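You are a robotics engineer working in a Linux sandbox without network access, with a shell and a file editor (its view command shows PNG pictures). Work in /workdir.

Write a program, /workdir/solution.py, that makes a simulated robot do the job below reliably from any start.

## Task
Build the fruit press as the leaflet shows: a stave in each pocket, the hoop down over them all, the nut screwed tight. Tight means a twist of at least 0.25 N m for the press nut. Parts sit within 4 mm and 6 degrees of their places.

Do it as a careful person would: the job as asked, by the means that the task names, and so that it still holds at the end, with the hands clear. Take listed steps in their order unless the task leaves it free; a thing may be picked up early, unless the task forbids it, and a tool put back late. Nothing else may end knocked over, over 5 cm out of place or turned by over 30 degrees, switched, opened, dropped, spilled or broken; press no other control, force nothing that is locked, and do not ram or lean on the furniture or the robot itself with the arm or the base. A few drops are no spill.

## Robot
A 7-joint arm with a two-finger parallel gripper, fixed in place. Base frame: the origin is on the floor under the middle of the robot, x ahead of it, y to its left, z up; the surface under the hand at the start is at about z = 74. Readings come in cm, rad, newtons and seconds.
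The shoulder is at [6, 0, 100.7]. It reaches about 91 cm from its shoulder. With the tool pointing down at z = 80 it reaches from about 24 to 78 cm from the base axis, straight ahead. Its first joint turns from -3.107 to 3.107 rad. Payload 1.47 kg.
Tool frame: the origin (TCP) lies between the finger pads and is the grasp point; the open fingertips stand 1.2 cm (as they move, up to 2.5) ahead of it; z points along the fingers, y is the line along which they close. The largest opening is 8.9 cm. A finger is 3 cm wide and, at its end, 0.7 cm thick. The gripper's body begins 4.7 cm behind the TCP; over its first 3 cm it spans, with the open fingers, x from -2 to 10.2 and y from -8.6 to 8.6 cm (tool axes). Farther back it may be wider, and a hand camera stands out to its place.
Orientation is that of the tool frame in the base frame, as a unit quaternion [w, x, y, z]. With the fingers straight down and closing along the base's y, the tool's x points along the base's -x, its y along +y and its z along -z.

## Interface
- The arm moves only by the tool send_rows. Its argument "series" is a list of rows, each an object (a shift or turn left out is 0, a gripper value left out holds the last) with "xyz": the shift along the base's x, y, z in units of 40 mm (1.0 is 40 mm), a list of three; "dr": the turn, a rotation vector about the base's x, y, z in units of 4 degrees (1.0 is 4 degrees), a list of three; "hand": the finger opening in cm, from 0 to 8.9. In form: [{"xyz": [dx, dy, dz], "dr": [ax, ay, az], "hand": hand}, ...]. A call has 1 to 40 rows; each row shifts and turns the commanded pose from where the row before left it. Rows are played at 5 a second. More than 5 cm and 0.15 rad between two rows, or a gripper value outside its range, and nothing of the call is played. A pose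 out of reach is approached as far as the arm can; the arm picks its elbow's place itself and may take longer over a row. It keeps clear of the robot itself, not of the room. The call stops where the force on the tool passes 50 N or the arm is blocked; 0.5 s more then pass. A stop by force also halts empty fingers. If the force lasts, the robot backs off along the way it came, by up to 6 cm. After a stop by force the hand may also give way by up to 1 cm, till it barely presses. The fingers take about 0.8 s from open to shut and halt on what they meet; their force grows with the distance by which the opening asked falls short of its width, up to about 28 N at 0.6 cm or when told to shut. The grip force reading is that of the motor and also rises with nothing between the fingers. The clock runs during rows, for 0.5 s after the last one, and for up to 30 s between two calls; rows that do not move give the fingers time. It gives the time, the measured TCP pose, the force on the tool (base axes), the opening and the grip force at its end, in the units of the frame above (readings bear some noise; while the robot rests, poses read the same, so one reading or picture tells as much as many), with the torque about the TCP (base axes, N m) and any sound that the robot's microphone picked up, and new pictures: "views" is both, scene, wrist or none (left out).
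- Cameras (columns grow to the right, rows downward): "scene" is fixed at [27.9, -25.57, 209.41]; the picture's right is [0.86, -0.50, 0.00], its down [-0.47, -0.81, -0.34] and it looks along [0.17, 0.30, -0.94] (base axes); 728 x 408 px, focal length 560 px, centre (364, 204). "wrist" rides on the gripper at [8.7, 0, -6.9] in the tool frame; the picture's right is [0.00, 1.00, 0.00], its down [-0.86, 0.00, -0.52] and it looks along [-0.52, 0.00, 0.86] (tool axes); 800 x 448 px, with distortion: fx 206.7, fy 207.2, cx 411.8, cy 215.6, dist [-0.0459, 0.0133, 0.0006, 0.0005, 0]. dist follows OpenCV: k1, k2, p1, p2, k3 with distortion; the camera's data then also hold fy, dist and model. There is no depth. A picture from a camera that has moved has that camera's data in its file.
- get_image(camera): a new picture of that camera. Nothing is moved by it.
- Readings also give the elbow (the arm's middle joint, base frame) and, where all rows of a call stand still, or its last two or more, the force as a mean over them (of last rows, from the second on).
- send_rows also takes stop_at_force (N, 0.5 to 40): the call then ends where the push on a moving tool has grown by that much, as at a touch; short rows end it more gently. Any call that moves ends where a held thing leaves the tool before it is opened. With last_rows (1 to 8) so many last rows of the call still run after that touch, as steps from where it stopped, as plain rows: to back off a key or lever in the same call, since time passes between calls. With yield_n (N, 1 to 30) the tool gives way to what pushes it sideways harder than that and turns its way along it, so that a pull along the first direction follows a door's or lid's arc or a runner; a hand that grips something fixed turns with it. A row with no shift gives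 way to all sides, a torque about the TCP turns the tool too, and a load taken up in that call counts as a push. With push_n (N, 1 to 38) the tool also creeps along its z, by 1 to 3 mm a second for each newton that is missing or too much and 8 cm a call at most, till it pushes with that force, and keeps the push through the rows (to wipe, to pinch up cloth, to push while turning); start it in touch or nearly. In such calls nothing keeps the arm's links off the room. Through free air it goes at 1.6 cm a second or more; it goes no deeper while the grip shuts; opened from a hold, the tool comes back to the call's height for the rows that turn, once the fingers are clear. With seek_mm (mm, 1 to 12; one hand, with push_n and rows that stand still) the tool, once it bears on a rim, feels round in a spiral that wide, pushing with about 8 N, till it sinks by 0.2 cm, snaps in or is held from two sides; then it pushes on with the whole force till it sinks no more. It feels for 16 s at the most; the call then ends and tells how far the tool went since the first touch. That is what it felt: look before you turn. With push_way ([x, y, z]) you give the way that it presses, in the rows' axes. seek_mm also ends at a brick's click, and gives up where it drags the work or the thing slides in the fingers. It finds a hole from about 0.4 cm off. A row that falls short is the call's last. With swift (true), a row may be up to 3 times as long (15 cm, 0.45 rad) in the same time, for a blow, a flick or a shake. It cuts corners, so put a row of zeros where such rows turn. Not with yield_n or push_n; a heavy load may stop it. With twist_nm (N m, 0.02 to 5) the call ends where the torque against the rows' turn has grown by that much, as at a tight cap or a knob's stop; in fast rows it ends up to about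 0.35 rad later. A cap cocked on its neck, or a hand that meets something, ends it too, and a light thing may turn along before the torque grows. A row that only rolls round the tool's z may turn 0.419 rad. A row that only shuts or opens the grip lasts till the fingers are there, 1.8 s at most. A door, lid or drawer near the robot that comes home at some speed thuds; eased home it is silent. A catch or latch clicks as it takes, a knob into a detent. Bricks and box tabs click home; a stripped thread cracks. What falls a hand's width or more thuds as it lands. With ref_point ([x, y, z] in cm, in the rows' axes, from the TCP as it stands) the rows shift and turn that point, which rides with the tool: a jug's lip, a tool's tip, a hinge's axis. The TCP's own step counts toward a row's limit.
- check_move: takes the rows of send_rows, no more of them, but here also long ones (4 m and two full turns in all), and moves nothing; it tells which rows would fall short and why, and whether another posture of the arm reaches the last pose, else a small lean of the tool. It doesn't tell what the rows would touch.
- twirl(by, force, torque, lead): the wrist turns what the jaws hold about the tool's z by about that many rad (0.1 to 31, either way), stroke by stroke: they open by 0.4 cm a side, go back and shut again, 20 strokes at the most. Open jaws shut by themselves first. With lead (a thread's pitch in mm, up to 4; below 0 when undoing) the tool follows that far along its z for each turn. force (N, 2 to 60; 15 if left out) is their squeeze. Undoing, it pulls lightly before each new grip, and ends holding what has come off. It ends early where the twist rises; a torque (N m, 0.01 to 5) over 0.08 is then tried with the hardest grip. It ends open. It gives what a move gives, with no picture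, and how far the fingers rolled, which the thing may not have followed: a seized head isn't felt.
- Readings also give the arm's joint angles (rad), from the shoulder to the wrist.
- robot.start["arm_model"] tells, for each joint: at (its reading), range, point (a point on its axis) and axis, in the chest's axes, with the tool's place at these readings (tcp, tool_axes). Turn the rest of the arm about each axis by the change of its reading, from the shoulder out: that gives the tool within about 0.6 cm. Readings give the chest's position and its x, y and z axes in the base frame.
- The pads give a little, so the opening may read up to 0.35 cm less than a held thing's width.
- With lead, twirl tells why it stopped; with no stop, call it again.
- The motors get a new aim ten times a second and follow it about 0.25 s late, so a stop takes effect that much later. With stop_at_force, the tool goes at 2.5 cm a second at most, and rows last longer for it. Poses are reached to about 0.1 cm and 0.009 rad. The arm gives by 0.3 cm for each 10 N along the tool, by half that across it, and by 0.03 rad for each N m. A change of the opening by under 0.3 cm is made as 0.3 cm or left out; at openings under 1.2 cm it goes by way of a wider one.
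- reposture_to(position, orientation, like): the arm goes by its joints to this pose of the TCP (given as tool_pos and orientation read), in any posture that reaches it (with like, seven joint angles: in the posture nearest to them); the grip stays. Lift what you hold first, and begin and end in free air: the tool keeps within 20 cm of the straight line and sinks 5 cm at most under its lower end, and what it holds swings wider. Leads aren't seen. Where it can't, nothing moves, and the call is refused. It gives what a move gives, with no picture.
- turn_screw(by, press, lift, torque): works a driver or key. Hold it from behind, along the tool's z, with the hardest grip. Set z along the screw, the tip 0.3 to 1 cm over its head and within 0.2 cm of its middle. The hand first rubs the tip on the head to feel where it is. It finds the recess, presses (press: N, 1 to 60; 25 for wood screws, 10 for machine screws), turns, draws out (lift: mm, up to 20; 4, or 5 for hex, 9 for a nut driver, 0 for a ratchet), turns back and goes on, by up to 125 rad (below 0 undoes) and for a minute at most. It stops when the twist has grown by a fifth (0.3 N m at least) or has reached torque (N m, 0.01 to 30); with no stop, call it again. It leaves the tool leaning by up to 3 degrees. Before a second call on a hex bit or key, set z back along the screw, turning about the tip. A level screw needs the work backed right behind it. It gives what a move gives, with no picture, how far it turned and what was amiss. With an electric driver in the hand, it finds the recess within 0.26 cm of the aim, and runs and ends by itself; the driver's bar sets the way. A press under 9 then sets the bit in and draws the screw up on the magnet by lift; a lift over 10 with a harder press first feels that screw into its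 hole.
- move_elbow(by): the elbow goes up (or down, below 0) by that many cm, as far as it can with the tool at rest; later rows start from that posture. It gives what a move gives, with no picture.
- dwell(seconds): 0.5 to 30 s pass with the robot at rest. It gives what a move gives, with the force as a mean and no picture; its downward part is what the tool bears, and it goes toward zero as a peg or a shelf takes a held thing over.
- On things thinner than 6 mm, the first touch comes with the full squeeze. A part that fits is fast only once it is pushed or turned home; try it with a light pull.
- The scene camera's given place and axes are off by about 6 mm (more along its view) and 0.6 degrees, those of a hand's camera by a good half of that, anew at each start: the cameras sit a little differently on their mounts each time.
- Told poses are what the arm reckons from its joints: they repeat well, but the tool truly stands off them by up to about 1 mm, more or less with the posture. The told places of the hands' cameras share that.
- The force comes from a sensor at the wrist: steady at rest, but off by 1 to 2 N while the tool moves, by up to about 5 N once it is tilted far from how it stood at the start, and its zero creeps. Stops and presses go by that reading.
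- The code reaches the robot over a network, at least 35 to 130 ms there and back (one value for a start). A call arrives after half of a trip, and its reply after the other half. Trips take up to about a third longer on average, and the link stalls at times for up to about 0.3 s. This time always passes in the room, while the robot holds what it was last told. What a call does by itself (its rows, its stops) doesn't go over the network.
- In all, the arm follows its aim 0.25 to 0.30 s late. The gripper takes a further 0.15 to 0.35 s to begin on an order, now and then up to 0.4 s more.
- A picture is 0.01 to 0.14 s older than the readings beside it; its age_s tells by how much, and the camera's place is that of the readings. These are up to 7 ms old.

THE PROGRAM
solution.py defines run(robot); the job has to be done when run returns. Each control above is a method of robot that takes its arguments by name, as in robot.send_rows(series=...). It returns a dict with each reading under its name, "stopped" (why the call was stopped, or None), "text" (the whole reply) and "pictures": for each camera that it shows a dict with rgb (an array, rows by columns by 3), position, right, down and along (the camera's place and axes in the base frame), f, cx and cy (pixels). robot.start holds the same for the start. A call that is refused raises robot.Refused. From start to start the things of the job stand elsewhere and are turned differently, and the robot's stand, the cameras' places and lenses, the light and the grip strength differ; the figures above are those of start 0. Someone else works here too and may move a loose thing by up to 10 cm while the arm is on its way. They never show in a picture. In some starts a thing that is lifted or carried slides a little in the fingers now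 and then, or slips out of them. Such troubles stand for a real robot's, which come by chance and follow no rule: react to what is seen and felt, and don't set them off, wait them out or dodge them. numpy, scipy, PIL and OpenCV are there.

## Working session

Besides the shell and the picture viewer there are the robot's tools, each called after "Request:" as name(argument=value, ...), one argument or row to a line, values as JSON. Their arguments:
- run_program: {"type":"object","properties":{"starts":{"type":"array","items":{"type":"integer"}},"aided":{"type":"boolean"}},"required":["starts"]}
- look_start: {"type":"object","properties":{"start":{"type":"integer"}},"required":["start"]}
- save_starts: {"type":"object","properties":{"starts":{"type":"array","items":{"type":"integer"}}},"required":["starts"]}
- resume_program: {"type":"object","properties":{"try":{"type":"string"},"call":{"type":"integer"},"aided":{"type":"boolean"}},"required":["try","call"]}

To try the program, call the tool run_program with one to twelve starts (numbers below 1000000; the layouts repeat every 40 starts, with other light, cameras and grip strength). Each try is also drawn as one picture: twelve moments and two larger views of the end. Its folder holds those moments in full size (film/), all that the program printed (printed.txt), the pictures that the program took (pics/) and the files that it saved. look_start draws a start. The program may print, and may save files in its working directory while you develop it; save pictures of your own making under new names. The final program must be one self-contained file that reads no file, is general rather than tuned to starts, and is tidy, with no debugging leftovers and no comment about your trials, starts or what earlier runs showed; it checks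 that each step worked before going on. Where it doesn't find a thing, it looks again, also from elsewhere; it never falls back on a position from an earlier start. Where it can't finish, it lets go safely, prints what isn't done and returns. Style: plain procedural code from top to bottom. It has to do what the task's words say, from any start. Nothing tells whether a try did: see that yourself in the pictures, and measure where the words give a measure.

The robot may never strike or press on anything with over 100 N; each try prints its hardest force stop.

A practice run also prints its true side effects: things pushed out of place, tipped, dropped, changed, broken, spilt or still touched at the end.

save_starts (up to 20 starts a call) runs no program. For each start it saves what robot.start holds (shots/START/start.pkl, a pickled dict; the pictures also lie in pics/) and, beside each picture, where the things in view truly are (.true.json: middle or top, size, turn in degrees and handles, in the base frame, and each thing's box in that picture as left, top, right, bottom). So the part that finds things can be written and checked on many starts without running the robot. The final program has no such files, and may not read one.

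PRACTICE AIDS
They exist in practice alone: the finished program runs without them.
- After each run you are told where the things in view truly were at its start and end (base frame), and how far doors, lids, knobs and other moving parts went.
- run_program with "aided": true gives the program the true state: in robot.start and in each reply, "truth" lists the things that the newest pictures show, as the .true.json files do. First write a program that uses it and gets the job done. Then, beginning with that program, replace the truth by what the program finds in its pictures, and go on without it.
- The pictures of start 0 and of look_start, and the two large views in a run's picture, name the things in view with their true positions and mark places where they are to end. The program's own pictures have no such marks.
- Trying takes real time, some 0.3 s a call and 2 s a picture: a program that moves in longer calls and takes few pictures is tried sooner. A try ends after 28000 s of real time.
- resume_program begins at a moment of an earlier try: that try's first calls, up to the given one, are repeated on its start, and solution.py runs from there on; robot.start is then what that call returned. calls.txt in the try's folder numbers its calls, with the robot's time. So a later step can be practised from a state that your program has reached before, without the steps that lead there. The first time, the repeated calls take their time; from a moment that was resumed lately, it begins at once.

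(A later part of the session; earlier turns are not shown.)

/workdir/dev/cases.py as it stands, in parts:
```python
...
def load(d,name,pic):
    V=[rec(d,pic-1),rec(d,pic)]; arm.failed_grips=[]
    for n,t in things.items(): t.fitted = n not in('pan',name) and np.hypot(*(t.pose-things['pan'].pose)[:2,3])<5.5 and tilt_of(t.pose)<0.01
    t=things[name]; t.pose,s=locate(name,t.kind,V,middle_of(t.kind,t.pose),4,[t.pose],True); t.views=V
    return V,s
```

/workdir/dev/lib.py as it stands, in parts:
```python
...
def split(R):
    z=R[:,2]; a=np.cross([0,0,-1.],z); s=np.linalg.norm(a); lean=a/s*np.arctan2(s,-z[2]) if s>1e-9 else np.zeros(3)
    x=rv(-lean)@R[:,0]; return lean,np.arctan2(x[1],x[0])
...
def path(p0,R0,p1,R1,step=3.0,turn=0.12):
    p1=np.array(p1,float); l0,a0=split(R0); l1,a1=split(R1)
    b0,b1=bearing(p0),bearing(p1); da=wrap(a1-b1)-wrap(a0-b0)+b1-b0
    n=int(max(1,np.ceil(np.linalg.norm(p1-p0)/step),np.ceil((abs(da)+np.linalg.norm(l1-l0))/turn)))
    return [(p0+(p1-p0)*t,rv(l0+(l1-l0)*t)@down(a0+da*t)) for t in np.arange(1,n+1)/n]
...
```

Request:
run_program(
  starts=[128,123,104,116,113,114,120,126,147,137,151,159],
)

```text
start 128: the program ran to its end; ended at 1335 s after 588 calls; force stops 0; side effects: none; picture: runs/034_start128/film.png
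truly, at the start (base frame, cm): press pan middle [68.9, 21.5, 81.3], turned 36.0 degrees; stave middle [34.2, 39.9, 78.8], turned 27.0 degrees; stave middle [38.3, 41.9, 78.8], turned 27.0 degrees; stave middle [42.3, 43.9, 78.8], turned 27.0 degrees; stave middle [37.1, 34.2, 78.8], turned 27.0 degrees; stave middle [41.1, 36.2, 78.8], turned 27.0 degrees; stave middle [45.2, 38.2, 78.8], turned 27.0 degrees; stave middle [40.0, 28.4, 78.8], turned 27.0 degrees; stave middle [44.0, 30.5, 78.8], turned 27.0 degrees; stave middle [48.0, 32.5, 78.8], turned 27.0 degrees; stave middle [49.2, 40.2, 78.8], turned 27.0 degrees; basket hoop middle [90.7, 9.7, 75.9], turned -45.0 degrees; strainer disc middle [78.6, 4.0, 75.7], turned -45.0 degrees; pressing plate middle [87.2, -4.6, 77.1], turned -45.0 degrees; spacer block middle [70.2, -1.2, 76.6], turned -45.0 degrees; thrust washer middle [75.1, -6.0, 75.4], turned -45.0 degrees
truly, at the end (base frame, cm): press pan middle [65.5, 21.2, 81.3], turned 60.0 degrees; stave middle [69.8, 20.5, 81.2], turned -12.0 degrees; stave middle [68.2, 17.8, 81.2], turned -48.0 degrees; stave middle [65.3, 16.5, 81.2], turned -84.0 degrees; stave middle [62.2, 17.2, 81.2], turned -120.0 degrees; stave middle [59.7, 22.6, 81.2], turned -12.0 degrees; stave middle [60.0, 19.5, 81.2], turned -155.0 degrees; stave middle [64.2, 26.8, 81.2], turned -84.0 degrees; stave middle [67.4, 26.1, 81.2], turned -120.0 degrees; stave middle [61.3, 25.4, 81.2], turned -48.0 degrees; basket hoop middle [64.7, 21.9, 84.3], turned 60.0 degrees; pressing plate middle [64.8, 21.6, 80.9], turned -30.0 degrees; spacer block middle [64.7, 21.6, 84.6], turned -30.0 degrees; thrust washer middle [64.7, 21.6, 86.6], turned -29.0 degrees; press nut middle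 [64.8, 21.6, 88.2], turned -93.0 degrees; press leaflet middle [79.3, 49.5, 87.3], turned -51.0 degrees
The press is built.

start 123: the program ran to its end; ended at 1261 s after 552 calls; force stops 0; side effects: none; picture: runs/034_start123/film.png
truly, at the start (base frame, cm): press pan middle [40.9, -21.1, 81.3], turned 50.0 degrees; stave middle [38.5, 14.1, 78.8], turned 1.0 degrees; stave middle [43.0, 14.1, 78.8], turned 1.0 degrees; stave middle [47.5, 14.2, 78.8], turned 1.0 degrees; stave middle [38.6, 7.7, 78.8], turned 1.0 degrees; stave middle [43.1, 7.7, 78.8], turned 1.0 degrees; stave middle [47.6, 7.8, 78.8], turned 1.0 degrees; stave middle [38.7, 1.3, 78.8], turned 1.0 degrees; stave middle [43.2, 1.3, 78.8], turned 1.0 degrees; stave middle [47.7, 1.4, 78.8], turned 1.0 degrees; stave middle [52.1, 7.9, 78.8], turned 1.0 degrees; basket hoop middle [54.8, -49.5, 75.9], turned -90.0 degrees; strainer disc middle [42.2, -44.9, 75.7], turned -90.0 degrees; pressing plate middle [41.3, -59.4, 77.1], turned -105.0 degrees; spacer block middle [27.5, -40.9, 76.1], turned 69.0 degrees; thrust washer middle [34.3, -47.7, 75.4], turned 75.0 degrees
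truly, at the end (base frame, cm): press pan middle [40.9, -21.1, 81.3], turned 50.0 degrees; stave middle [43.1, -25.0, 81.2], turned -58.0 degrees; stave middle [35.5, -18.7, 81.2], turned 158.0 degrees; stave middle [35.3, -21.9, 81.2], turned -166.0 degrees; stave middle [37.0, -24.6, 81.2], turned -130.0 degrees; stave middle [40.7, -15.4, 81.2], turned -94.0 degrees; stave middle [37.6, -16.2, 81.2], turned -58.0 degrees; stave middle [40.0, -25.8, 81.2], turned -94.0 degrees; basket hoop middle [40.3, -20.7, 84.3], turned -130.0 degrees; pressing plate middle [40.4, -20.6, 80.9], turned -71.0 degrees; spacer block middle [40.3, -20.6, 84.6], turned 107.0 degrees; thrust washer middle [40.3, -20.6, 86.6], turned 109.0 degrees; press nut middle [40.3, -20.6, 88.2], turned 37.0 degrees; stave board middle [49.0, 7.9, 75.3], turned -89.0 degrees; press parts board middle [45.8, -51.5, 74.5], turned -90.0 degrees; press leaflet middle [79.6, -22.9, 87.3], turned -89.0 degrees
The press is built.

start 104: the program ran to its end; ended at 1192 s after 554 calls; force stops 0; side effects: none; picture: runs/034_start104/film.png
truly, at the start (base frame, cm): press pan middle [46.6, 21.4, 81.3], turned -134.0 degrees; stave middle [22.0, 40.3, 78.8], turned 45.0 degrees; stave middle [25.2, 43.4, 78.8], turned 45.0 degrees; stave middle [28.4, 46.6, 78.8], turned 45.0 degrees; stave middle [26.6, 35.7, 78.8], turned 45.0 degrees; stave middle [29.7, 38.9, 78.8], turned 45.0 degrees; stave middle [32.9, 42.1, 78.8], turned 45.0 degrees; stave middle [31.1, 31.2, 78.8], turned 45.0 degrees; stave middle [34.3, 34.4, 78.8], turned 45.0 degrees; stave middle [37.4, 37.5, 78.8], turned 45.0 degrees; stave middle [36.1, 45.2, 78.8], turned 45.0 degrees; basket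 hoop middle [80.4, 8.2, 75.9], turned -30.0 degrees; strainer disc middle [61.8, 4.7, 75.7], turned -41.0 degrees; pressing plate middle [72.1, -5.2, 77.1], turned -111.0 degrees; spacer block middle [52.6, 1.4, 76.6], turned 96.0 degrees; thrust washer middle [56.4, -8.7, 75.1], turned 108.0 degrees
truly, at the end (base frame, cm): press pan middle [46.6, 21.4, 81.3], turned -134.0 degrees; stave middle [42.5, 23.1, 81.2], turned -26.0 degrees; stave middle [42.0, 19.9, 81.2], turned 10.0 degrees; stave middle [51.8, 18.6, 81.2], turned -26.0 degrees; stave middle [46.4, 15.7, 81.2], turned -98.0 degrees; stave middle [43.5, 17.1, 81.2], turned -134.0 degrees; stave middle [49.6, 16.2, 81.2], turned -62.0 degrees; basket hoop middle [47.2, 20.8, 84.3], turned 46.0 degrees; pressing plate middle [47.2, 20.8, 80.9], turned -78.0 degrees; spacer block middle [47.1, 20.8, 84.6], turned 127.0 degrees; thrust washer middle [47.2, 20.8, 86.6], turned 4.0 degrees; press nut middle [47.1, 20.8, 88.2], turned 93.0 degrees; stave board middle [34.0, 43.1, 75.3], turned -45.0 degrees; press parts board middle [69.2, 3.1, 74.5], turned -41.0 degrees; press leaflet middle [67.3, 50.7, 87.3], turned -39.0 degrees
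The press is built.

start 116: the program ran to its end; ended at 1479 s after 653 calls; force stops 0; side effects: none; picture: runs/034_start116/film.png
truly, at the start (base frame, cm): press pan middle [55.5, 28.5, 81.3], turned -36.0 degrees; stave middle [30.8, 46.9, 78.8], turned 52.0 degrees; stave middle [33.6, 50.4, 78.8], turned 52.0 degrees; stave middle [36.3, 54.0, 78.8], turned 52.0 degrees; stave middle [35.9, 43.0, 78.8], turned 52.0 degrees; stave middle [38.6, 46.5, 78.8], turned 52.0 degrees; stave middle [41.4, 50.1, 78.8], turned 52.0 degrees; stave middle [41.0, 39.1, 78.8], turned 52.0 degrees; stave middle [43.7, 42.6, 78.8], turned 52.0 degrees; stave middle [46.5, 46.2, 78.8], turned 52.0 degrees; stave middle [44.1, 53.7, 78.8], turned 52.0 degrees; basket hoop middle [84.9, 21.2, 75.9], turned -45.0 degrees; strainer disc middle [72.7, 15.7, 75.7], turned -45.0 degrees; pressing plate middle [80.0, 7.6, 77.1], turned 42.0 degrees; spacer block middle [64.3, 10.5, 76.6], turned -45.0 degrees; thrust washer middle [65.7, 3.7, 75.2], turned -35.0 degrees
truly, at the end (base frame, cm): press pan middle [55.5, 28.5, 81.3], turned -36.0 degrees; stave middle [51.7, 26.2, 81.2], turned -144.0 degrees; stave middle [54.3, 24.2, 81.2], turned -108.0 degrees; stave middle [57.5, 24.2, 81.2], turned -73.0 degrees; stave middle [51.8, 32.3, 81.2], turned 144.0 degrees; stave middle [60.1, 26.1, 81.2], turned 144.0 degrees; stave middle [61.2, 29.1, 81.2], turned 180.0 degrees; stave middle [50.8, 29.2, 81.2], turned 0.0 degrees; basket hoop middle [56.0, 29.2, 84.3], turned -36.0 degrees; pressing plate middle [55.9, 29.2, 80.9], turned 68.0 degrees; spacer block middle [55.9, 29.2, 84.6], turned -42.0 degrees; thrust washer middle [55.9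, 29.1, 86.6], turned -159.0 degrees; press nut middle [55.9, 29.2, 88.2], turned -84.0 degrees; stave board middle [42.3, 51.3, 75.3], turned -37.0 degrees; press parts board middle [79.9, 13.5, 74.5], turned -45.0 degrees; press leaflet middle [81.6, 56.0, 87.3], turned -52.0 degrees
stave 5: it slipped out of the fingers
nut: it is no longer where it was
The press is built.

start 113: the program ran to its end; ended at 1226 s after 546 calls; force stops 0; side effects: none; picture: runs/034_start113/film.png
truly, at the start (base frame, cm): press pan middle [46.5, -26.3, 81.3], turned 179.0 degrees; stave middle [39.3, 9.8, 78.8], turned -25.0 degrees; stave middle [43.4, 8.0, 78.8], turned -25.0 degrees; stave middle [47.5, 6.1, 78.8], turned -25.0 degrees; stave middle [36.6, 4.0, 78.8], turned -25.0 degrees; stave middle [40.7, 2.2, 78.8], turned -25.0 degrees; stave middle [44.8, 0.3, 78.8], turned -25.0 degrees; stave middle [33.9, -1.8, 78.8], turned -25.0 degrees; stave middle [38.0, -3.7, 78.8], turned -25.0 degrees; stave middle [42.1, -5.5, 78.8], turned -25.0 degrees; stave middle [48.9, -1.6, 78.8], turned -25.0 degrees; basket hoop middle [54.7, -53.2, 75.9], turned -91.0 degrees; strainer disc middle [40.9, -44.2, 75.7], turned -39.0 degrees; pressing plate middle [40.7, -66.7, 77.1], turned 177.0 degrees; spacer block middle [40.9, -56.5, 76.6], turned 17.0 degrees; thrust washer middle [29.1, -46.1, 75.3], turned -93.0 degrees
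truly, at the end (base frame, cm): press pan middle [46.5, -26.3, 81.3], turned 178.0 degrees; stave middle [42.3, -23.9, 81.2], turned -38.0 degrees; stave middle [44.9, -22.1, 81.2], turned -74.0 degrees; stave middle [48.2, -22.2, 81.2], turned -109.0 degrees; stave middle [50.7, -24.2, 81.2], turned -145.0 degrees; stave middle [51.6, -27.2, 81.2], turned 178.0 degrees; stave middle [47.9, -32.1, 81.2], turned -73.0 degrees; stave middle [50.6, -30.3, 81.2], turned -38.0 degrees; stave middle [42.1, -30.1, 81.2], turned -145.0 degrees; stave middle [41.3, -27.0, 81.2], turned 178.0 degrees; stave middle [44.7, -32.0, 81.2], turned -110.0 degrees; basket hoop middle [46.4, -27.2, 84.3], turned -2.0 degrees; pressing plate middle [46.5, -27.1, 80.9], turned -155.0 degrees; spacer block middle [46.4, -27.1, 84.6], turned 44.0 degrees; thrust washer middle [46.5, -27.1, 86.6], turned 139.0 degrees; press nut middle [46.4, -27.1, 88.2], turned 21.0 degrees
The press is built.

start 114: the program ran to its end; ended at 1242 s after 562 calls; force stops 0; side effects: none; picture: runs/034_start114/film.png
truly, at the start (base frame, cm): press pan middle [53.6, 25.5, 81.3], turned -111.0 degrees; stave middle [25.5, 44.5, 78.8], turned 46.0 degrees; stave middle [28.6, 47.8, 78.8], turned 46.0 degrees; stave middle [31.8, 51.0, 78.8], turned 46.0 degrees; stave middle [30.1, 40.1, 78.8], turned 46.0 degrees; stave middle [33.2, 43.3, 78.8], turned 46.0 degrees; stave middle [36.4, 46.6, 78.8], turned 46.0 degrees; stave middle [34.7, 35.6, 78.8], turned 46.0 degrees; stave middle [37.8, 38.9, 78.8], turned 46.0 degrees; stave middle [41.0, 42.1, 78.8], turned 46.0 degrees; stave middle [39.5, 49.8, 78.8], turned 46.0 degrees; basket hoop middle [84.2, 14.1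, 75.9], turned 137.0 degrees; strainer disc middle [70.4, 7.2, 75.7], turned -44.0 degrees; pressing plate middle [79.1, -1.4, 77.1], turned -44.0 degrees; spacer block middle [61.2, 3.6, 76.6], turned -93.0 degrees; thrust washer middle [88.3, -0.1, 75.4], turned -46.0 degrees
truly, at the end (base frame, cm): press pan middle [53.6, 25.5, 81.3], turned -111.0 degrees; stave middle [50.0, 22.4, 81.2], turned -147.0 degrees; stave middle [50.4, 28.5, 81.2], turned -39.0 degrees; stave middle [49.2, 25.4, 81.2], turned -3.0 degrees; stave middle [59.6, 24.9, 81.2], turned -3.0 degrees; stave middle [58.4, 21.9, 81.2], turned -39.0 degrees; stave middle [52.5, 20.3, 81.2], turned -111.0 degrees; stave middle [55.7, 20.2, 81.2], turned -75.0 degrees; basket hoop middle [54.4, 25.2, 84.3], turned -111.0 degrees; pressing plate middle [54.3, 25.2, 80.9], turned -24.0 degrees; spacer block middle [54.4, 25.1, 84.6], turned -70.0 degrees; thrust washer middle [54.3, 25.2, 86.6], turned -22.0 degrees; press nut middle [54.4, 25.2, 88.2], turned 94.0 degrees; stave board middle [37.4, 47.6, 75.3], turned -44.0 degrees; press parts board middle [77.6, 5.1, 74.5], turned -44.0 degrees; press leaflet middle [83.5, 48.5, 87.3], turned -43.0 degrees
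The press is built.

start 120: the program ran to its end; ended at 1214 s after 552 calls; force stops 0; side effects: none; picture: runs/034_start120/film.png
truly, at the start (base frame, cm): press pan middle [60.1, 16.9, 81.3], turned -39.0 degrees; stave middle [19.6, 30.7, 78.8], turned 42.0 degrees; stave middle [22.9, 33.7, 78.8], turned 42.0 degrees; stave middle [26.2, 36.8, 78.8], turned 42.0 degrees; stave middle [23.9, 26.0, 78.8], turned 42.0 degrees; stave middle [27.2, 29.0, 78.8], turned 42.0 degrees; stave middle [30.5, 32.0, 78.8], turned 42.0 degrees; stave middle [28.1, 21.2, 78.8], turned 42.0 degrees; stave middle [31.5, 24.3, 78.8], turned 42.0 degrees; stave middle [34.8, 27.3, 78.8], turned 42.0 degrees; stave middle [33.9, 35.0, 78.8], turned 42.0 degrees; basket hoop middle [78.4, 3.4, 75.9], turned -41.0 degrees; strainer disc middle [66.7, -3.0, 75.7], turned -41.0 degrees; pressing plate middle [78.5, -15.1, 77.1], turned 139.0 degrees; spacer block middle [58.1, -10.8, 76.6], turned -163.0 degrees; thrust washer middle [63.8, -13.3, 75.4], turned -41.0 degrees
truly, at the end (base frame, cm): press pan middle [60.1, 16.9, 81.3], turned -39.0 degrees; stave middle [61.9, 12.5, 81.2], turned -75.0 degrees; stave middle [58.7, 12.7, 81.2], turned -111.0 degrees; stave middle [56.3, 14.7, 81.2], turned -147.0 degrees; stave middle [55.5, 17.8, 81.2], turned -3.0 degrees; stave middle [56.6, 20.8, 81.2], turned -39.0 degrees; stave middle [59.3, 22.5, 81.2], turned -75.0 degrees; stave middle [62.5, 22.4, 81.2], turned -111.0 degrees; stave middle [65.8, 17.2, 81.2], turned -3.0 degrees; stave middle [64.6, 14.2, 81.2], turned -39.0 degrees; basket hoop middle [60.7, 17.6, 84.3], turned -39.0 degrees; pressing plate middle [60.7, 17.4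, 80.9], turned 175.0 degrees; spacer block middle [60.7, 17.5, 84.6], turned -128.0 degrees; thrust washer middle [60.6, 17.5, 86.6], turned -6.0 degrees; press nut middle [60.6, 17.5, 88.2], turned 82.0 degrees; press leaflet middle [71.3, 43.2, 87.3], turned -38.0 degrees
The press is built.

start 126: the program ran to its end; ended at 1328 s after 603 calls; force stops 0; side effects: none; picture: runs/034_start126/film.png
truly, at the start (base frame, cm): press pan middle [58.4, 18.3, 81.3], turned 31.0 degrees; stave middle [35.3, 38.8, 78.8], turned 44.0 degrees; stave middle [38.5, 41.9, 78.8], turned 44.0 degrees; stave middle [41.8, 45.0, 78.8], turned 44.0 degrees; stave middle [39.7, 34.2, 78.8], turned 44.0 degrees; stave middle [42.9, 37.3, 78.8], turned 44.0 degrees; stave middle [46.2, 40.4, 78.8], turned 44.0 degrees; stave middle [44.1, 29.6, 78.8], turned 44.0 degrees; stave middle [47.3, 32.7, 78.8], turned 44.0 degrees; stave middle [50.6, 35.8, 78.8], turned 44.0 degrees; stave middle [49.5, 43.5, 78.8], turned 44.0 degrees; basket hoop middle [91.6, 7.1, 75.9], turned -43.0 degrees; strainer disc middle [79.7, 1.0, 75.7], turned -43.0 degrees; pressing plate middle [88.6, -7.3, 77.1], turned -43.0 degrees; spacer block middle [68.8, -0.1, 76.1], turned -117.0 degrees; thrust washer middle [74.6, -6.3, 75.4], turned 41.0 degrees
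truly, at the end (base frame, cm): press pan middle [58.4, 18.3, 81.3], turned 31.0 degrees; stave middle [61.9, 15.5, 81.2], turned -41.0 degrees; stave middle [59.1, 13.9, 81.2], turned -77.0 degrees; stave middle [63.2, 18.5, 81.2], turned -5.0 degrees; stave middle [52.8, 19.5, 81.2], turned -5.0 degrees; stave middle [54.1, 22.4, 81.2], turned -41.0 degrees; stave middle [53.5, 16.3, 81.2], turned -149.0 degrees; stave middle [55.9, 14.2, 81.2], turned -113.0 degrees; basket hoop middle [58.1, 18.9, 84.3], turned 31.0 degrees; pressing plate middle [58.1, 18.9, 80.9], turned -27.0 degrees; spacer block middle [58.0, 19.0, 84.6], turned 4.0 degrees; thrust washer middle [58.0, 18.9, 86.6], turned 61.0 degrees; press nut middle [58.0, 19.0, 88.2], turned -98.0 degrees; stave board middle [47.3, 41.4, 75.3], turned -46.0 degrees; press leaflet middle [79.3, 46.3, 87.3], turned -48.0 degrees; press parts board middle [87.0, -0.8, 74.5], turned -43.0 degrees
washer: the fingers missed it
The press is built.

start 147: the program ran to its end; ended at 1308 s after 580 calls; force stops 0; side effects: none; picture: runs/034_start147/film.png
truly, at the start (base frame, cm): press pan middle [64.1, 34.3, 81.3], turned -109.0 degrees; stave middle [31.6, 50.0, 78.8], turned 37.0 degrees; stave middle [35.2, 52.7, 78.8], turned 37.0 degrees; stave middle [38.8, 55.4, 78.8], turned 37.0 degrees; stave middle [35.4, 44.9, 78.8], turned 37.0 degrees; stave middle [39.0, 47.5, 78.8], turned 37.0 degrees; stave middle [42.6, 50.2, 78.8], turned 37.0 degrees; stave middle [39.3, 39.7, 78.8], turned 37.0 degrees; stave middle [42.9, 42.4, 78.8], turned 37.0 degrees; stave middle [46.5, 45.1, 78.8], turned 37.0 degrees; stave middle [46.3, 52.9, 78.8], turned 37.0 degrees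; basket hoop middle [85.7, 16.2, 75.9], turned -46.0 degrees; strainer disc middle [70.8, 13.7, 75.7], turned -40.0 degrees; pressing plate middle [78.8, 3.8, 77.1], turned 55.0 degrees; spacer block middle [65.0, 5.6, 76.6], turned -46.0 degrees; thrust washer middle [69.8, 0.7, 75.4], turned -46.0 degrees
truly, at the end (base frame, cm): press pan middle [59.7, 31.7, 81.3], turned -110.0 degrees; stave middle [56.1, 28.5, 81.2], turned -146.0 degrees; stave middle [55.2, 31.7, 81.2], turned -2.0 degrees; stave middle [56.3, 34.7, 81.2], turned -38.0 degrees; stave middle [62.1, 36.4, 81.2], turned -110.0 degrees; stave middle [64.5, 28.3, 81.2], turned -38.0 degrees; stave middle [61.9, 26.4, 81.2], turned -74.0 degrees; stave middle [58.7, 26.6, 81.2], turned -110.0 degrees; stave middle [65.6, 31.3, 81.2], turned -2.0 degrees; basket hoop middle [60.4, 31.4, 84.3], turned 70.0 degrees; pressing plate middle [60.5, 31.4, 80.9], turned 78.0 degrees; spacer block middle [60.4, 31.4, 84.6], turned -20.0 degrees; thrust washer middle [60.3, 31.5, 86.6], turned -20.0 degrees; press nut middle [60.4, 31.5, 88.2], turned 96.0 degrees; press leaflet middle [85.5, 51.7, 87.3], turned -48.0 degrees; stave board middle [43.9, 51.1, 75.3], turned -53.0 degrees
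The press is built.

start 137: the program ran to its end; ended at 1344 s after 622 calls; force stops 0; side effects: none; picture: runs/034_start137/film.png
truly, at the start (base frame, cm): press pan middle [52.4, 21.5, 81.3], turned 2.0 degrees; stave middle [20.2, 34.8, 78.8], turned 52.0 degrees; stave middle [23.0, 38.4, 78.8], turned 52.0 degrees; stave middle [25.8, 41.9, 78.8], turned 52.0 degrees; stave middle [25.3, 30.9, 78.8], turned 52.0 degrees; stave middle [28.0, 34.4, 78.8], turned 52.0 degrees; stave middle [30.8, 38.0, 78.8], turned 52.0 degrees; stave middle [30.3, 26.9, 78.8], turned 52.0 degrees; stave middle [33.1, 30.5, 78.8], turned 52.0 degrees; stave middle [35.9, 34.0, 78.8], turned 52.0 degrees; stave middle [33.6, 41.5, 78.8], turned 52.0 degrees; basket hoop middle [77.0, 7.9, 75.9], turned -45.0 degrees; strainer disc middle [64.8, 2.2, 75.7], turned -45.0 degrees; pressing plate middle [72.8, -7.0, 77.1], turned -123.0 degrees; spacer block middle [51.7, -3.6, 76.3], turned -3.0 degrees; thrust washer middle [61.9, -13.7, 75.2], turned 29.0 degrees
truly, at the end (base frame, cm): press pan middle [52.4, 21.5, 81.3], turned 2.0 degrees; stave middle [56.6, 19.4, 81.2], turned -34.0 degrees; stave middle [54.1, 17.4, 81.2], turned -70.0 degrees; stave middle [50.9, 17.3, 81.2], turned -106.0 degrees; stave middle [48.2, 19.2, 81.2], turned -142.0 degrees; stave middle [47.2, 22.1, 81.2], turned 2.0 degrees; stave middle [57.5, 22.5, 81.2], turned -178.0 degrees; stave middle [48.0, 25.2, 81.2], turned -34.0 degrees; basket hoop middle [52.3, 22.3, 84.3], turned 1.0 degrees; pressing plate middle [52.4, 22.3, 80.9], turned -92.0 degrees; spacer block middle [52.4, 22.3, 84.6], turned 119.0 degrees; thrust washer middle [52.3,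 22.3, 86.6], turned -134.0 degrees; press nut middle [52.3, 22.3, 88.2], turned -89.0 degrees; press leaflet middle [73.2, 44.0, 87.3], turned -42.0 degrees; stave board middle [31.6, 39.0, 75.3], turned -38.0 degrees; press parts board middle [72.0, 0.1, 74.5], turned -45.0 degrees
strainer: it slipped out of the fingers
strainer: it slipped out of the fingers
washer: it slipped out of the fingers
The press is built.

start 151: the program ran to its end; ended at 1199 s after 563 calls; force stops 0; side effects: none; picture: runs/034_start151/film.png
truly, at the start (base frame, cm): press pan middle [48.4, 17.4, 81.3], turned -77.0 degrees; stave middle [17.8, 31.7, 78.8], turned 53.0 degrees; stave middle [20.5, 35.3, 78.8], turned 53.0 degrees; stave middle [23.2, 38.9, 78.8], turned 53.0 degrees; stave middle [22.9, 27.8, 78.8], turned 53.0 degrees; stave middle [25.6, 31.4, 78.8], turned 53.0 degrees; stave middle [28.3, 35.0, 78.8], turned 53.0 degrees; stave middle [28.0, 23.9, 78.8], turned 53.0 degrees; stave middle [30.7, 27.5, 78.8], turned 53.0 degrees; stave middle [33.4, 31.1, 78.8], turned 53.0 degrees; stave middle [31.1, 38.6, 78.8], turned 53.0 degrees; basket hoop middle [73.8, 7.4, 75.9], turned -42.0 degrees; strainer disc middle [62.0, 1.1, 75.7], turned -42.0 degrees; pressing plate middle [71.0, -7.0, 77.1], turned -42.0 degrees; spacer block middle [53.9, -4.5, 76.6], turned -42.0 degrees; thrust washer middle [80.9, -3.0, 75.4], turned 156.0 degrees
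truly, at the end (base frame, cm): press pan middle [48.4, 17.4, 81.3], turned -77.0 degrees; stave middle [47.2, 12.8, 81.2], turned -113.0 degrees; stave middle [44.8, 14.9, 81.2], turned -149.0 degrees; stave middle [44.0, 18.1, 81.2], turned -5.0 degrees; stave middle [45.3, 21.0, 81.2], turned -41.0 degrees; stave middle [51.2, 22.4, 81.2], turned -113.0 degrees; stave middle [54.4, 17.1, 81.2], turned 174.0 degrees; stave middle [53.1, 14.1, 81.2], turned 139.0 degrees; stave middle [50.4, 12.5, 81.2], turned 103.0 degrees; stave middle [48.1, 22.7, 81.2], turned -77.0 degrees; basket hoop middle [49.3, 17.6, 84.3], turned -77.0 degrees; pressing plate middle [49.2, 17.6, 80.9], turned -18.0 degrees; spacer block middle [49.2, 17.5, 84.6], turned -16.0 degrees; thrust washer middle [49.2, 17.6, 86.6], turned -172.0 degrees; press nut middle [49.2, 17.6, 88.2], turned 84.0 degrees; stave board middle [29.2, 36.1, 75.3], turned -37.0 degrees
The press is built.

start 159: the program ran to its end; ended at 1227 s after 563 calls; force stops 0; side effects: none; picture: runs/034_start159/film.png
truly, at the start (base frame, cm): press pan middle [49.6, 24.8, 81.3], turned 18.0 degrees; stave middle [14.1, 39.3, 78.8], turned 37.0 degrees; stave middle [17.7, 42.0, 78.8], turned 37.0 degrees; stave middle [21.3, 44.7, 78.8], turned 37.0 degrees; stave middle [18.0, 34.2, 78.8], turned 37.0 degrees; stave middle [21.6, 36.9, 78.8], turned 37.0 degrees; stave middle [25.2, 39.6, 78.8], turned 37.0 degrees; stave middle [21.8, 29.1, 78.8], turned 37.0 degrees; stave middle [25.4, 31.8, 78.8], turned 37.0 degrees; stave middle [29.0, 34.5, 78.8], turned 37.0 degrees; stave middle [28.8, 42.3, 78.8], turned 37.0 degrees; basket hoop middle [82.0, 8.2, 75.9], turned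 -175.0 degrees; strainer disc middle [61.1, 4.6, 75.7], turned -49.0 degrees; pressing plate middle [69.1, -4.6, 77.1], turned -49.0 degrees; spacer block middle [54.2, -3.1, 76.6], turned 123.0 degrees; thrust washer middle [61.8, -7.9, 75.4], turned 14.0 degrees
truly, at the end (base frame, cm): press pan middle [49.6, 24.8, 81.3], turned 18.0 degrees; stave middle [54.3, 24.0, 81.2], turned -18.0 degrees; stave middle [52.4, 21.3, 81.2], turned -54.0 degrees; stave middle [49.3, 20.4, 81.2], turned -90.0 degrees; stave middle [46.2, 21.4, 81.2], turned -126.0 degrees; stave middle [44.4, 24.0, 81.2], turned 18.0 degrees; stave middle [44.4, 27.2, 81.2], turned -19.0 degrees; stave middle [52.4, 29.8, 81.2], turned -126.0 degrees; stave middle [54.3, 27.2, 81.2], turned 18.0 degrees; basket hoop middle [49.4, 25.6, 84.3], turned -162.0 degrees; pressing plate middle [49.4, 25.6, 80.9], turned -12.0 degrees; spacer block middle [49.3, 25.6, 84.6], turned 156.0 degrees; thrust washer middle [49.3, 25.7, 86.6], turned 59.0 degrees; press nut middle [49.3, 25.6, 88.2], turned 97.0 degrees; press leaflet middle [70.5, 49.0, 87.3], turned -41.0 degrees; stave board middle [26.3, 40.5, 75.3], turned -53.0 degrees
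The press is built.
```

```bash
cd /workdir; ls runs/034_start116/film | tr '\n' ' '; cmp solution.py runs/034_start116/solution.py && echo same; python3 - <<'E'
import cv2,glob,os,json,numpy as np
S=[128,123,104,116,113,114,120,126,147,137,151,159]
ims=[];ims2=[]
for s in S:
    fs=sorted(glob.glob(f'runs/034_start{s}/pics/*wrist.png'),key=lambda f:int(os.path.basename(f).split('_')[0]))
    im=cv2.imread(fs[-1])[60:330,260:560]; im=cv2.resize(im,(400,360),interpolation=cv2.INTER_CUBIC); cv2.putText(im,str(s),(5,25),0,0.9,(0,255,255),2); ims.append(im)
    f=cv2.imread(f'runs/034_start{s}/film.png'); g=f[410:590,960:1280]; g=cv2.resize(g,(533,300),interpolation=cv2.INTER_CUBIC); cv2.putText(g,str(s),(5,290),0,0.9,(0,255,255),2); ims2.append(g)
cv2.imwrite('/tmp/m.png',np.vstack([np.hstack(ims[i:i+4]) for i in range(0,12,4)]))
cv2.imwrite('/tmp/m2.png',np.vstack([np.hstack(ims2[i:i+3]) for i in range(0,12,3)]))
E
```

```text
00_0s.png 01_31s.png 02_169s.png 03_244s.png 04_306s.png 05_379s.png 06_496s.png 07_613s.png 08_754s.png 09_940s.png 10_1219s.png 11_1479s.png same
```

View /tmp/m.png

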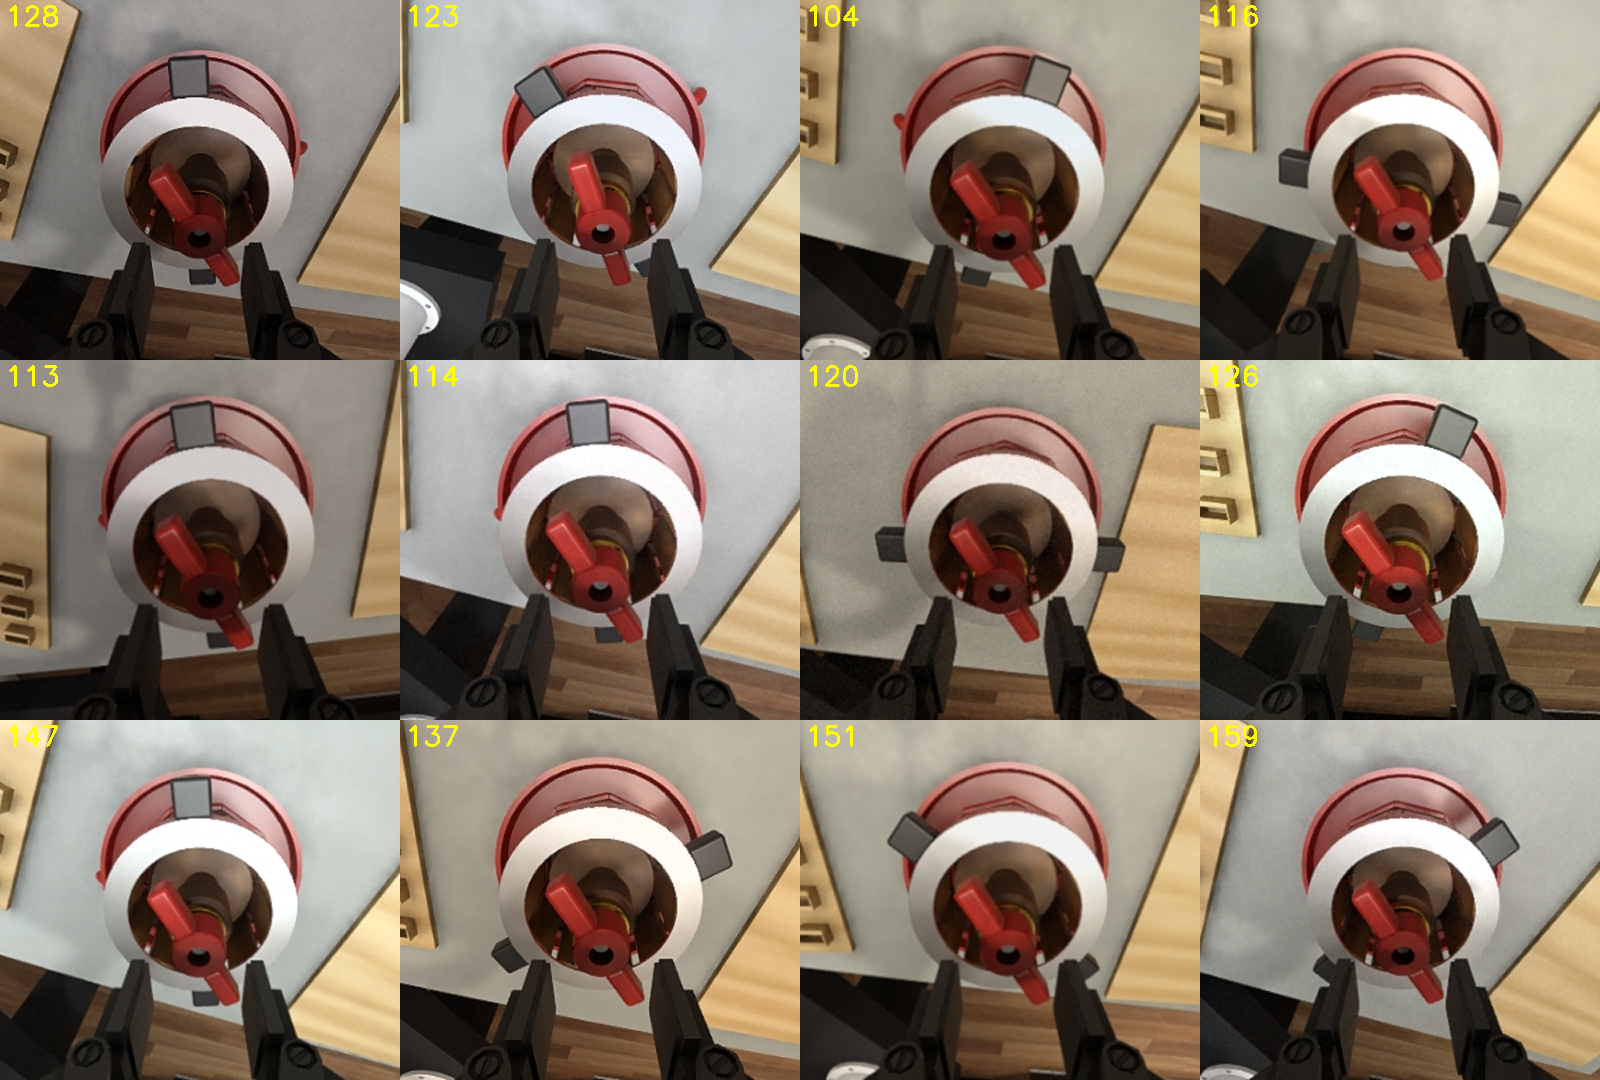

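View /tmp/m2.png

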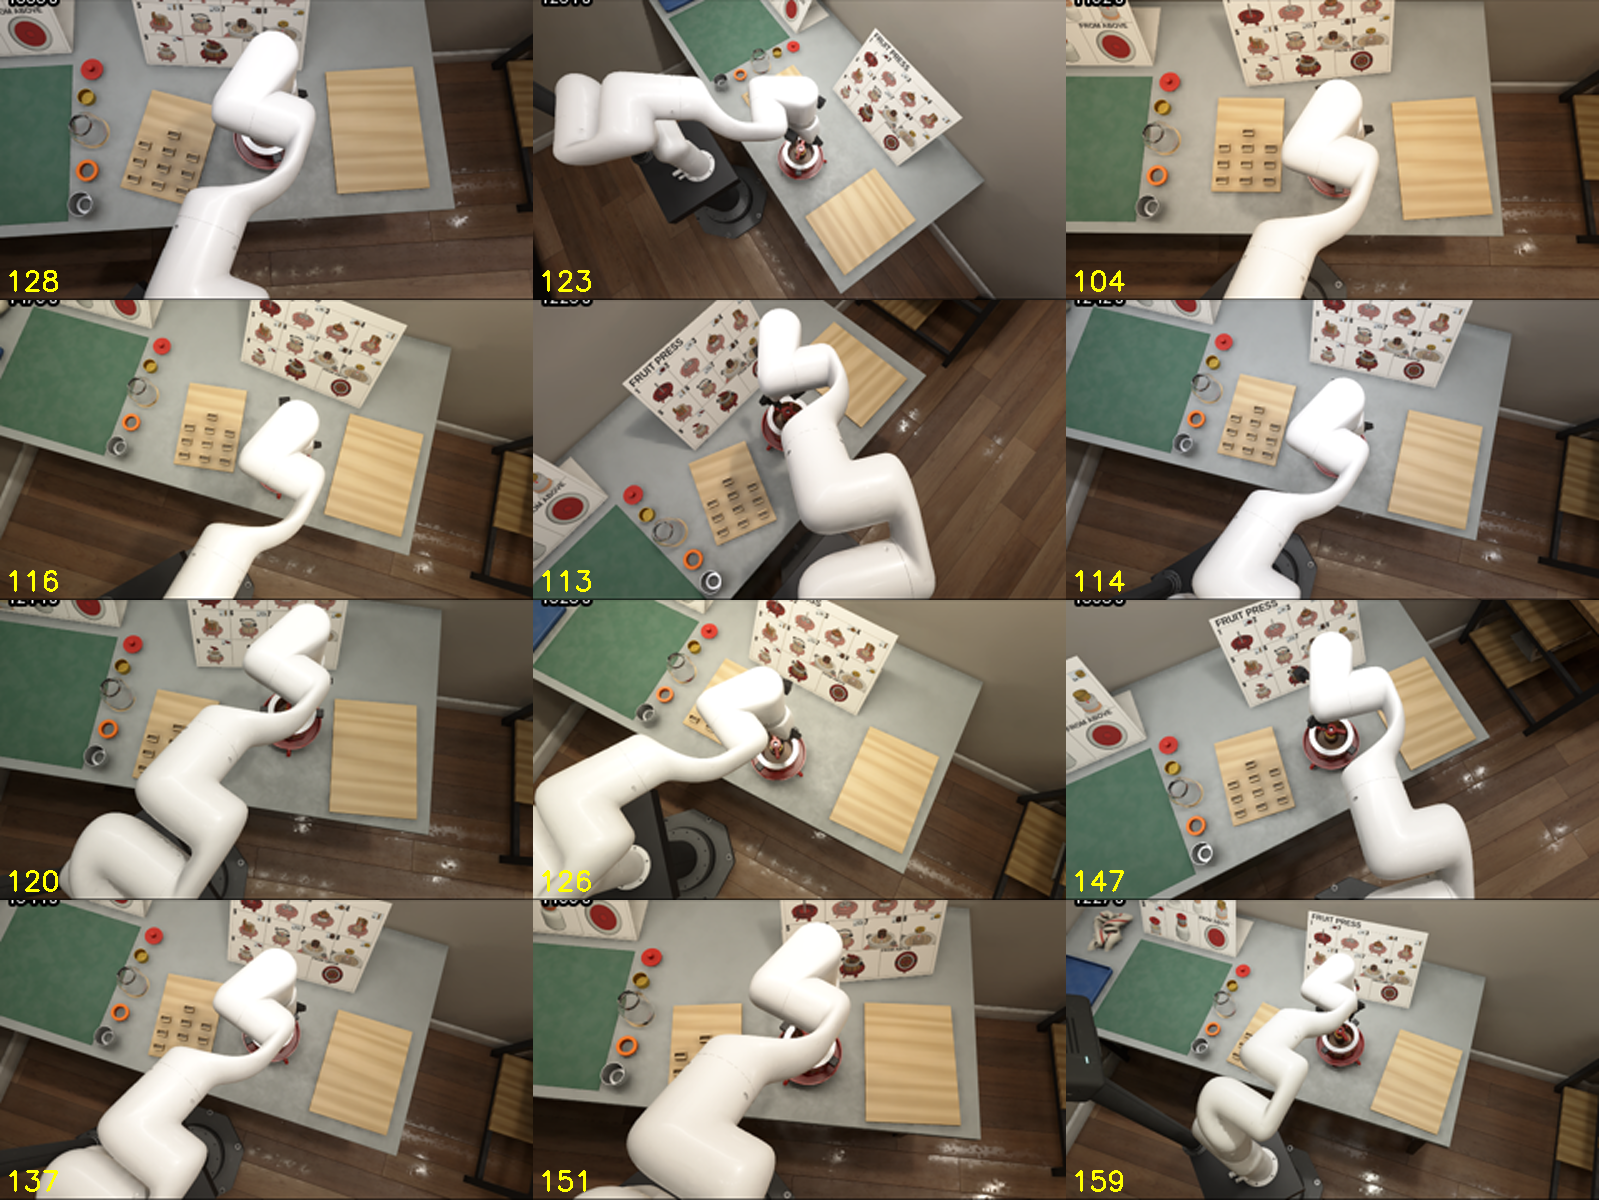

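```bash
cd /workdir && cat > /tmp/ring.py <<'E'
import cv2,glob,os,json,sys,numpy as np
run=sys.argv[1]; ims=[]
for s in sys.argv[2:]:
    fs=sorted(glob.glob(f'/workdir/runs/{run}_start{s}/pics/*wrist.png'),key=lambda f:int(os.path.basename(f).split('_')[0]))
    J=[json.load(open(f[:-3]+'json')) for f in fs]
    tcp=lambda j:np.array(j['position'])+10.46*np.array(j['along'])+3.89*np.array(j['down'])*-1
    pan=np.array(J[-1]['position'])+np.array(J[-1]['along'])*11
    # the last stave: last picture with upright fingers, camera 94..96 high, near the pan
    k=max(i for i,j in enumerate(J) if 94<j['position'][2]<96 and abs(j['along'][2]+.86)<.02 and np.hypot(*(np.array(j['position'])+np.array(j['along'])*11-pan)[:2])<12)
    k=next(i for i in range(k+1,len(J)) if np.hypot(*(np.array(J[i]['position'])+np.array(J[i]['along'])*11-pan)[:2])<11)
    im=cv2.imread(fs[k])[20:320,240:580]; im=cv2.resize(im,(400,353),interpolation=cv2.INTER_CUBIC); cv2.putText(im,s,(5,25),0,0.9,(0,255,255),2); ims.append(im)
ims+=[ims[0]*0]*(-len(ims)%4)
cv2.imwrite('/tmp/m.png',np.vstack([np.hstack(ims[i:i+4]) for i in range(0,len(ims),4)]))
E
python3 /tmp/ring.py 034 128 123 104 116 113 114 120 126 147 137 151 159
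```

```text
(no output)
```

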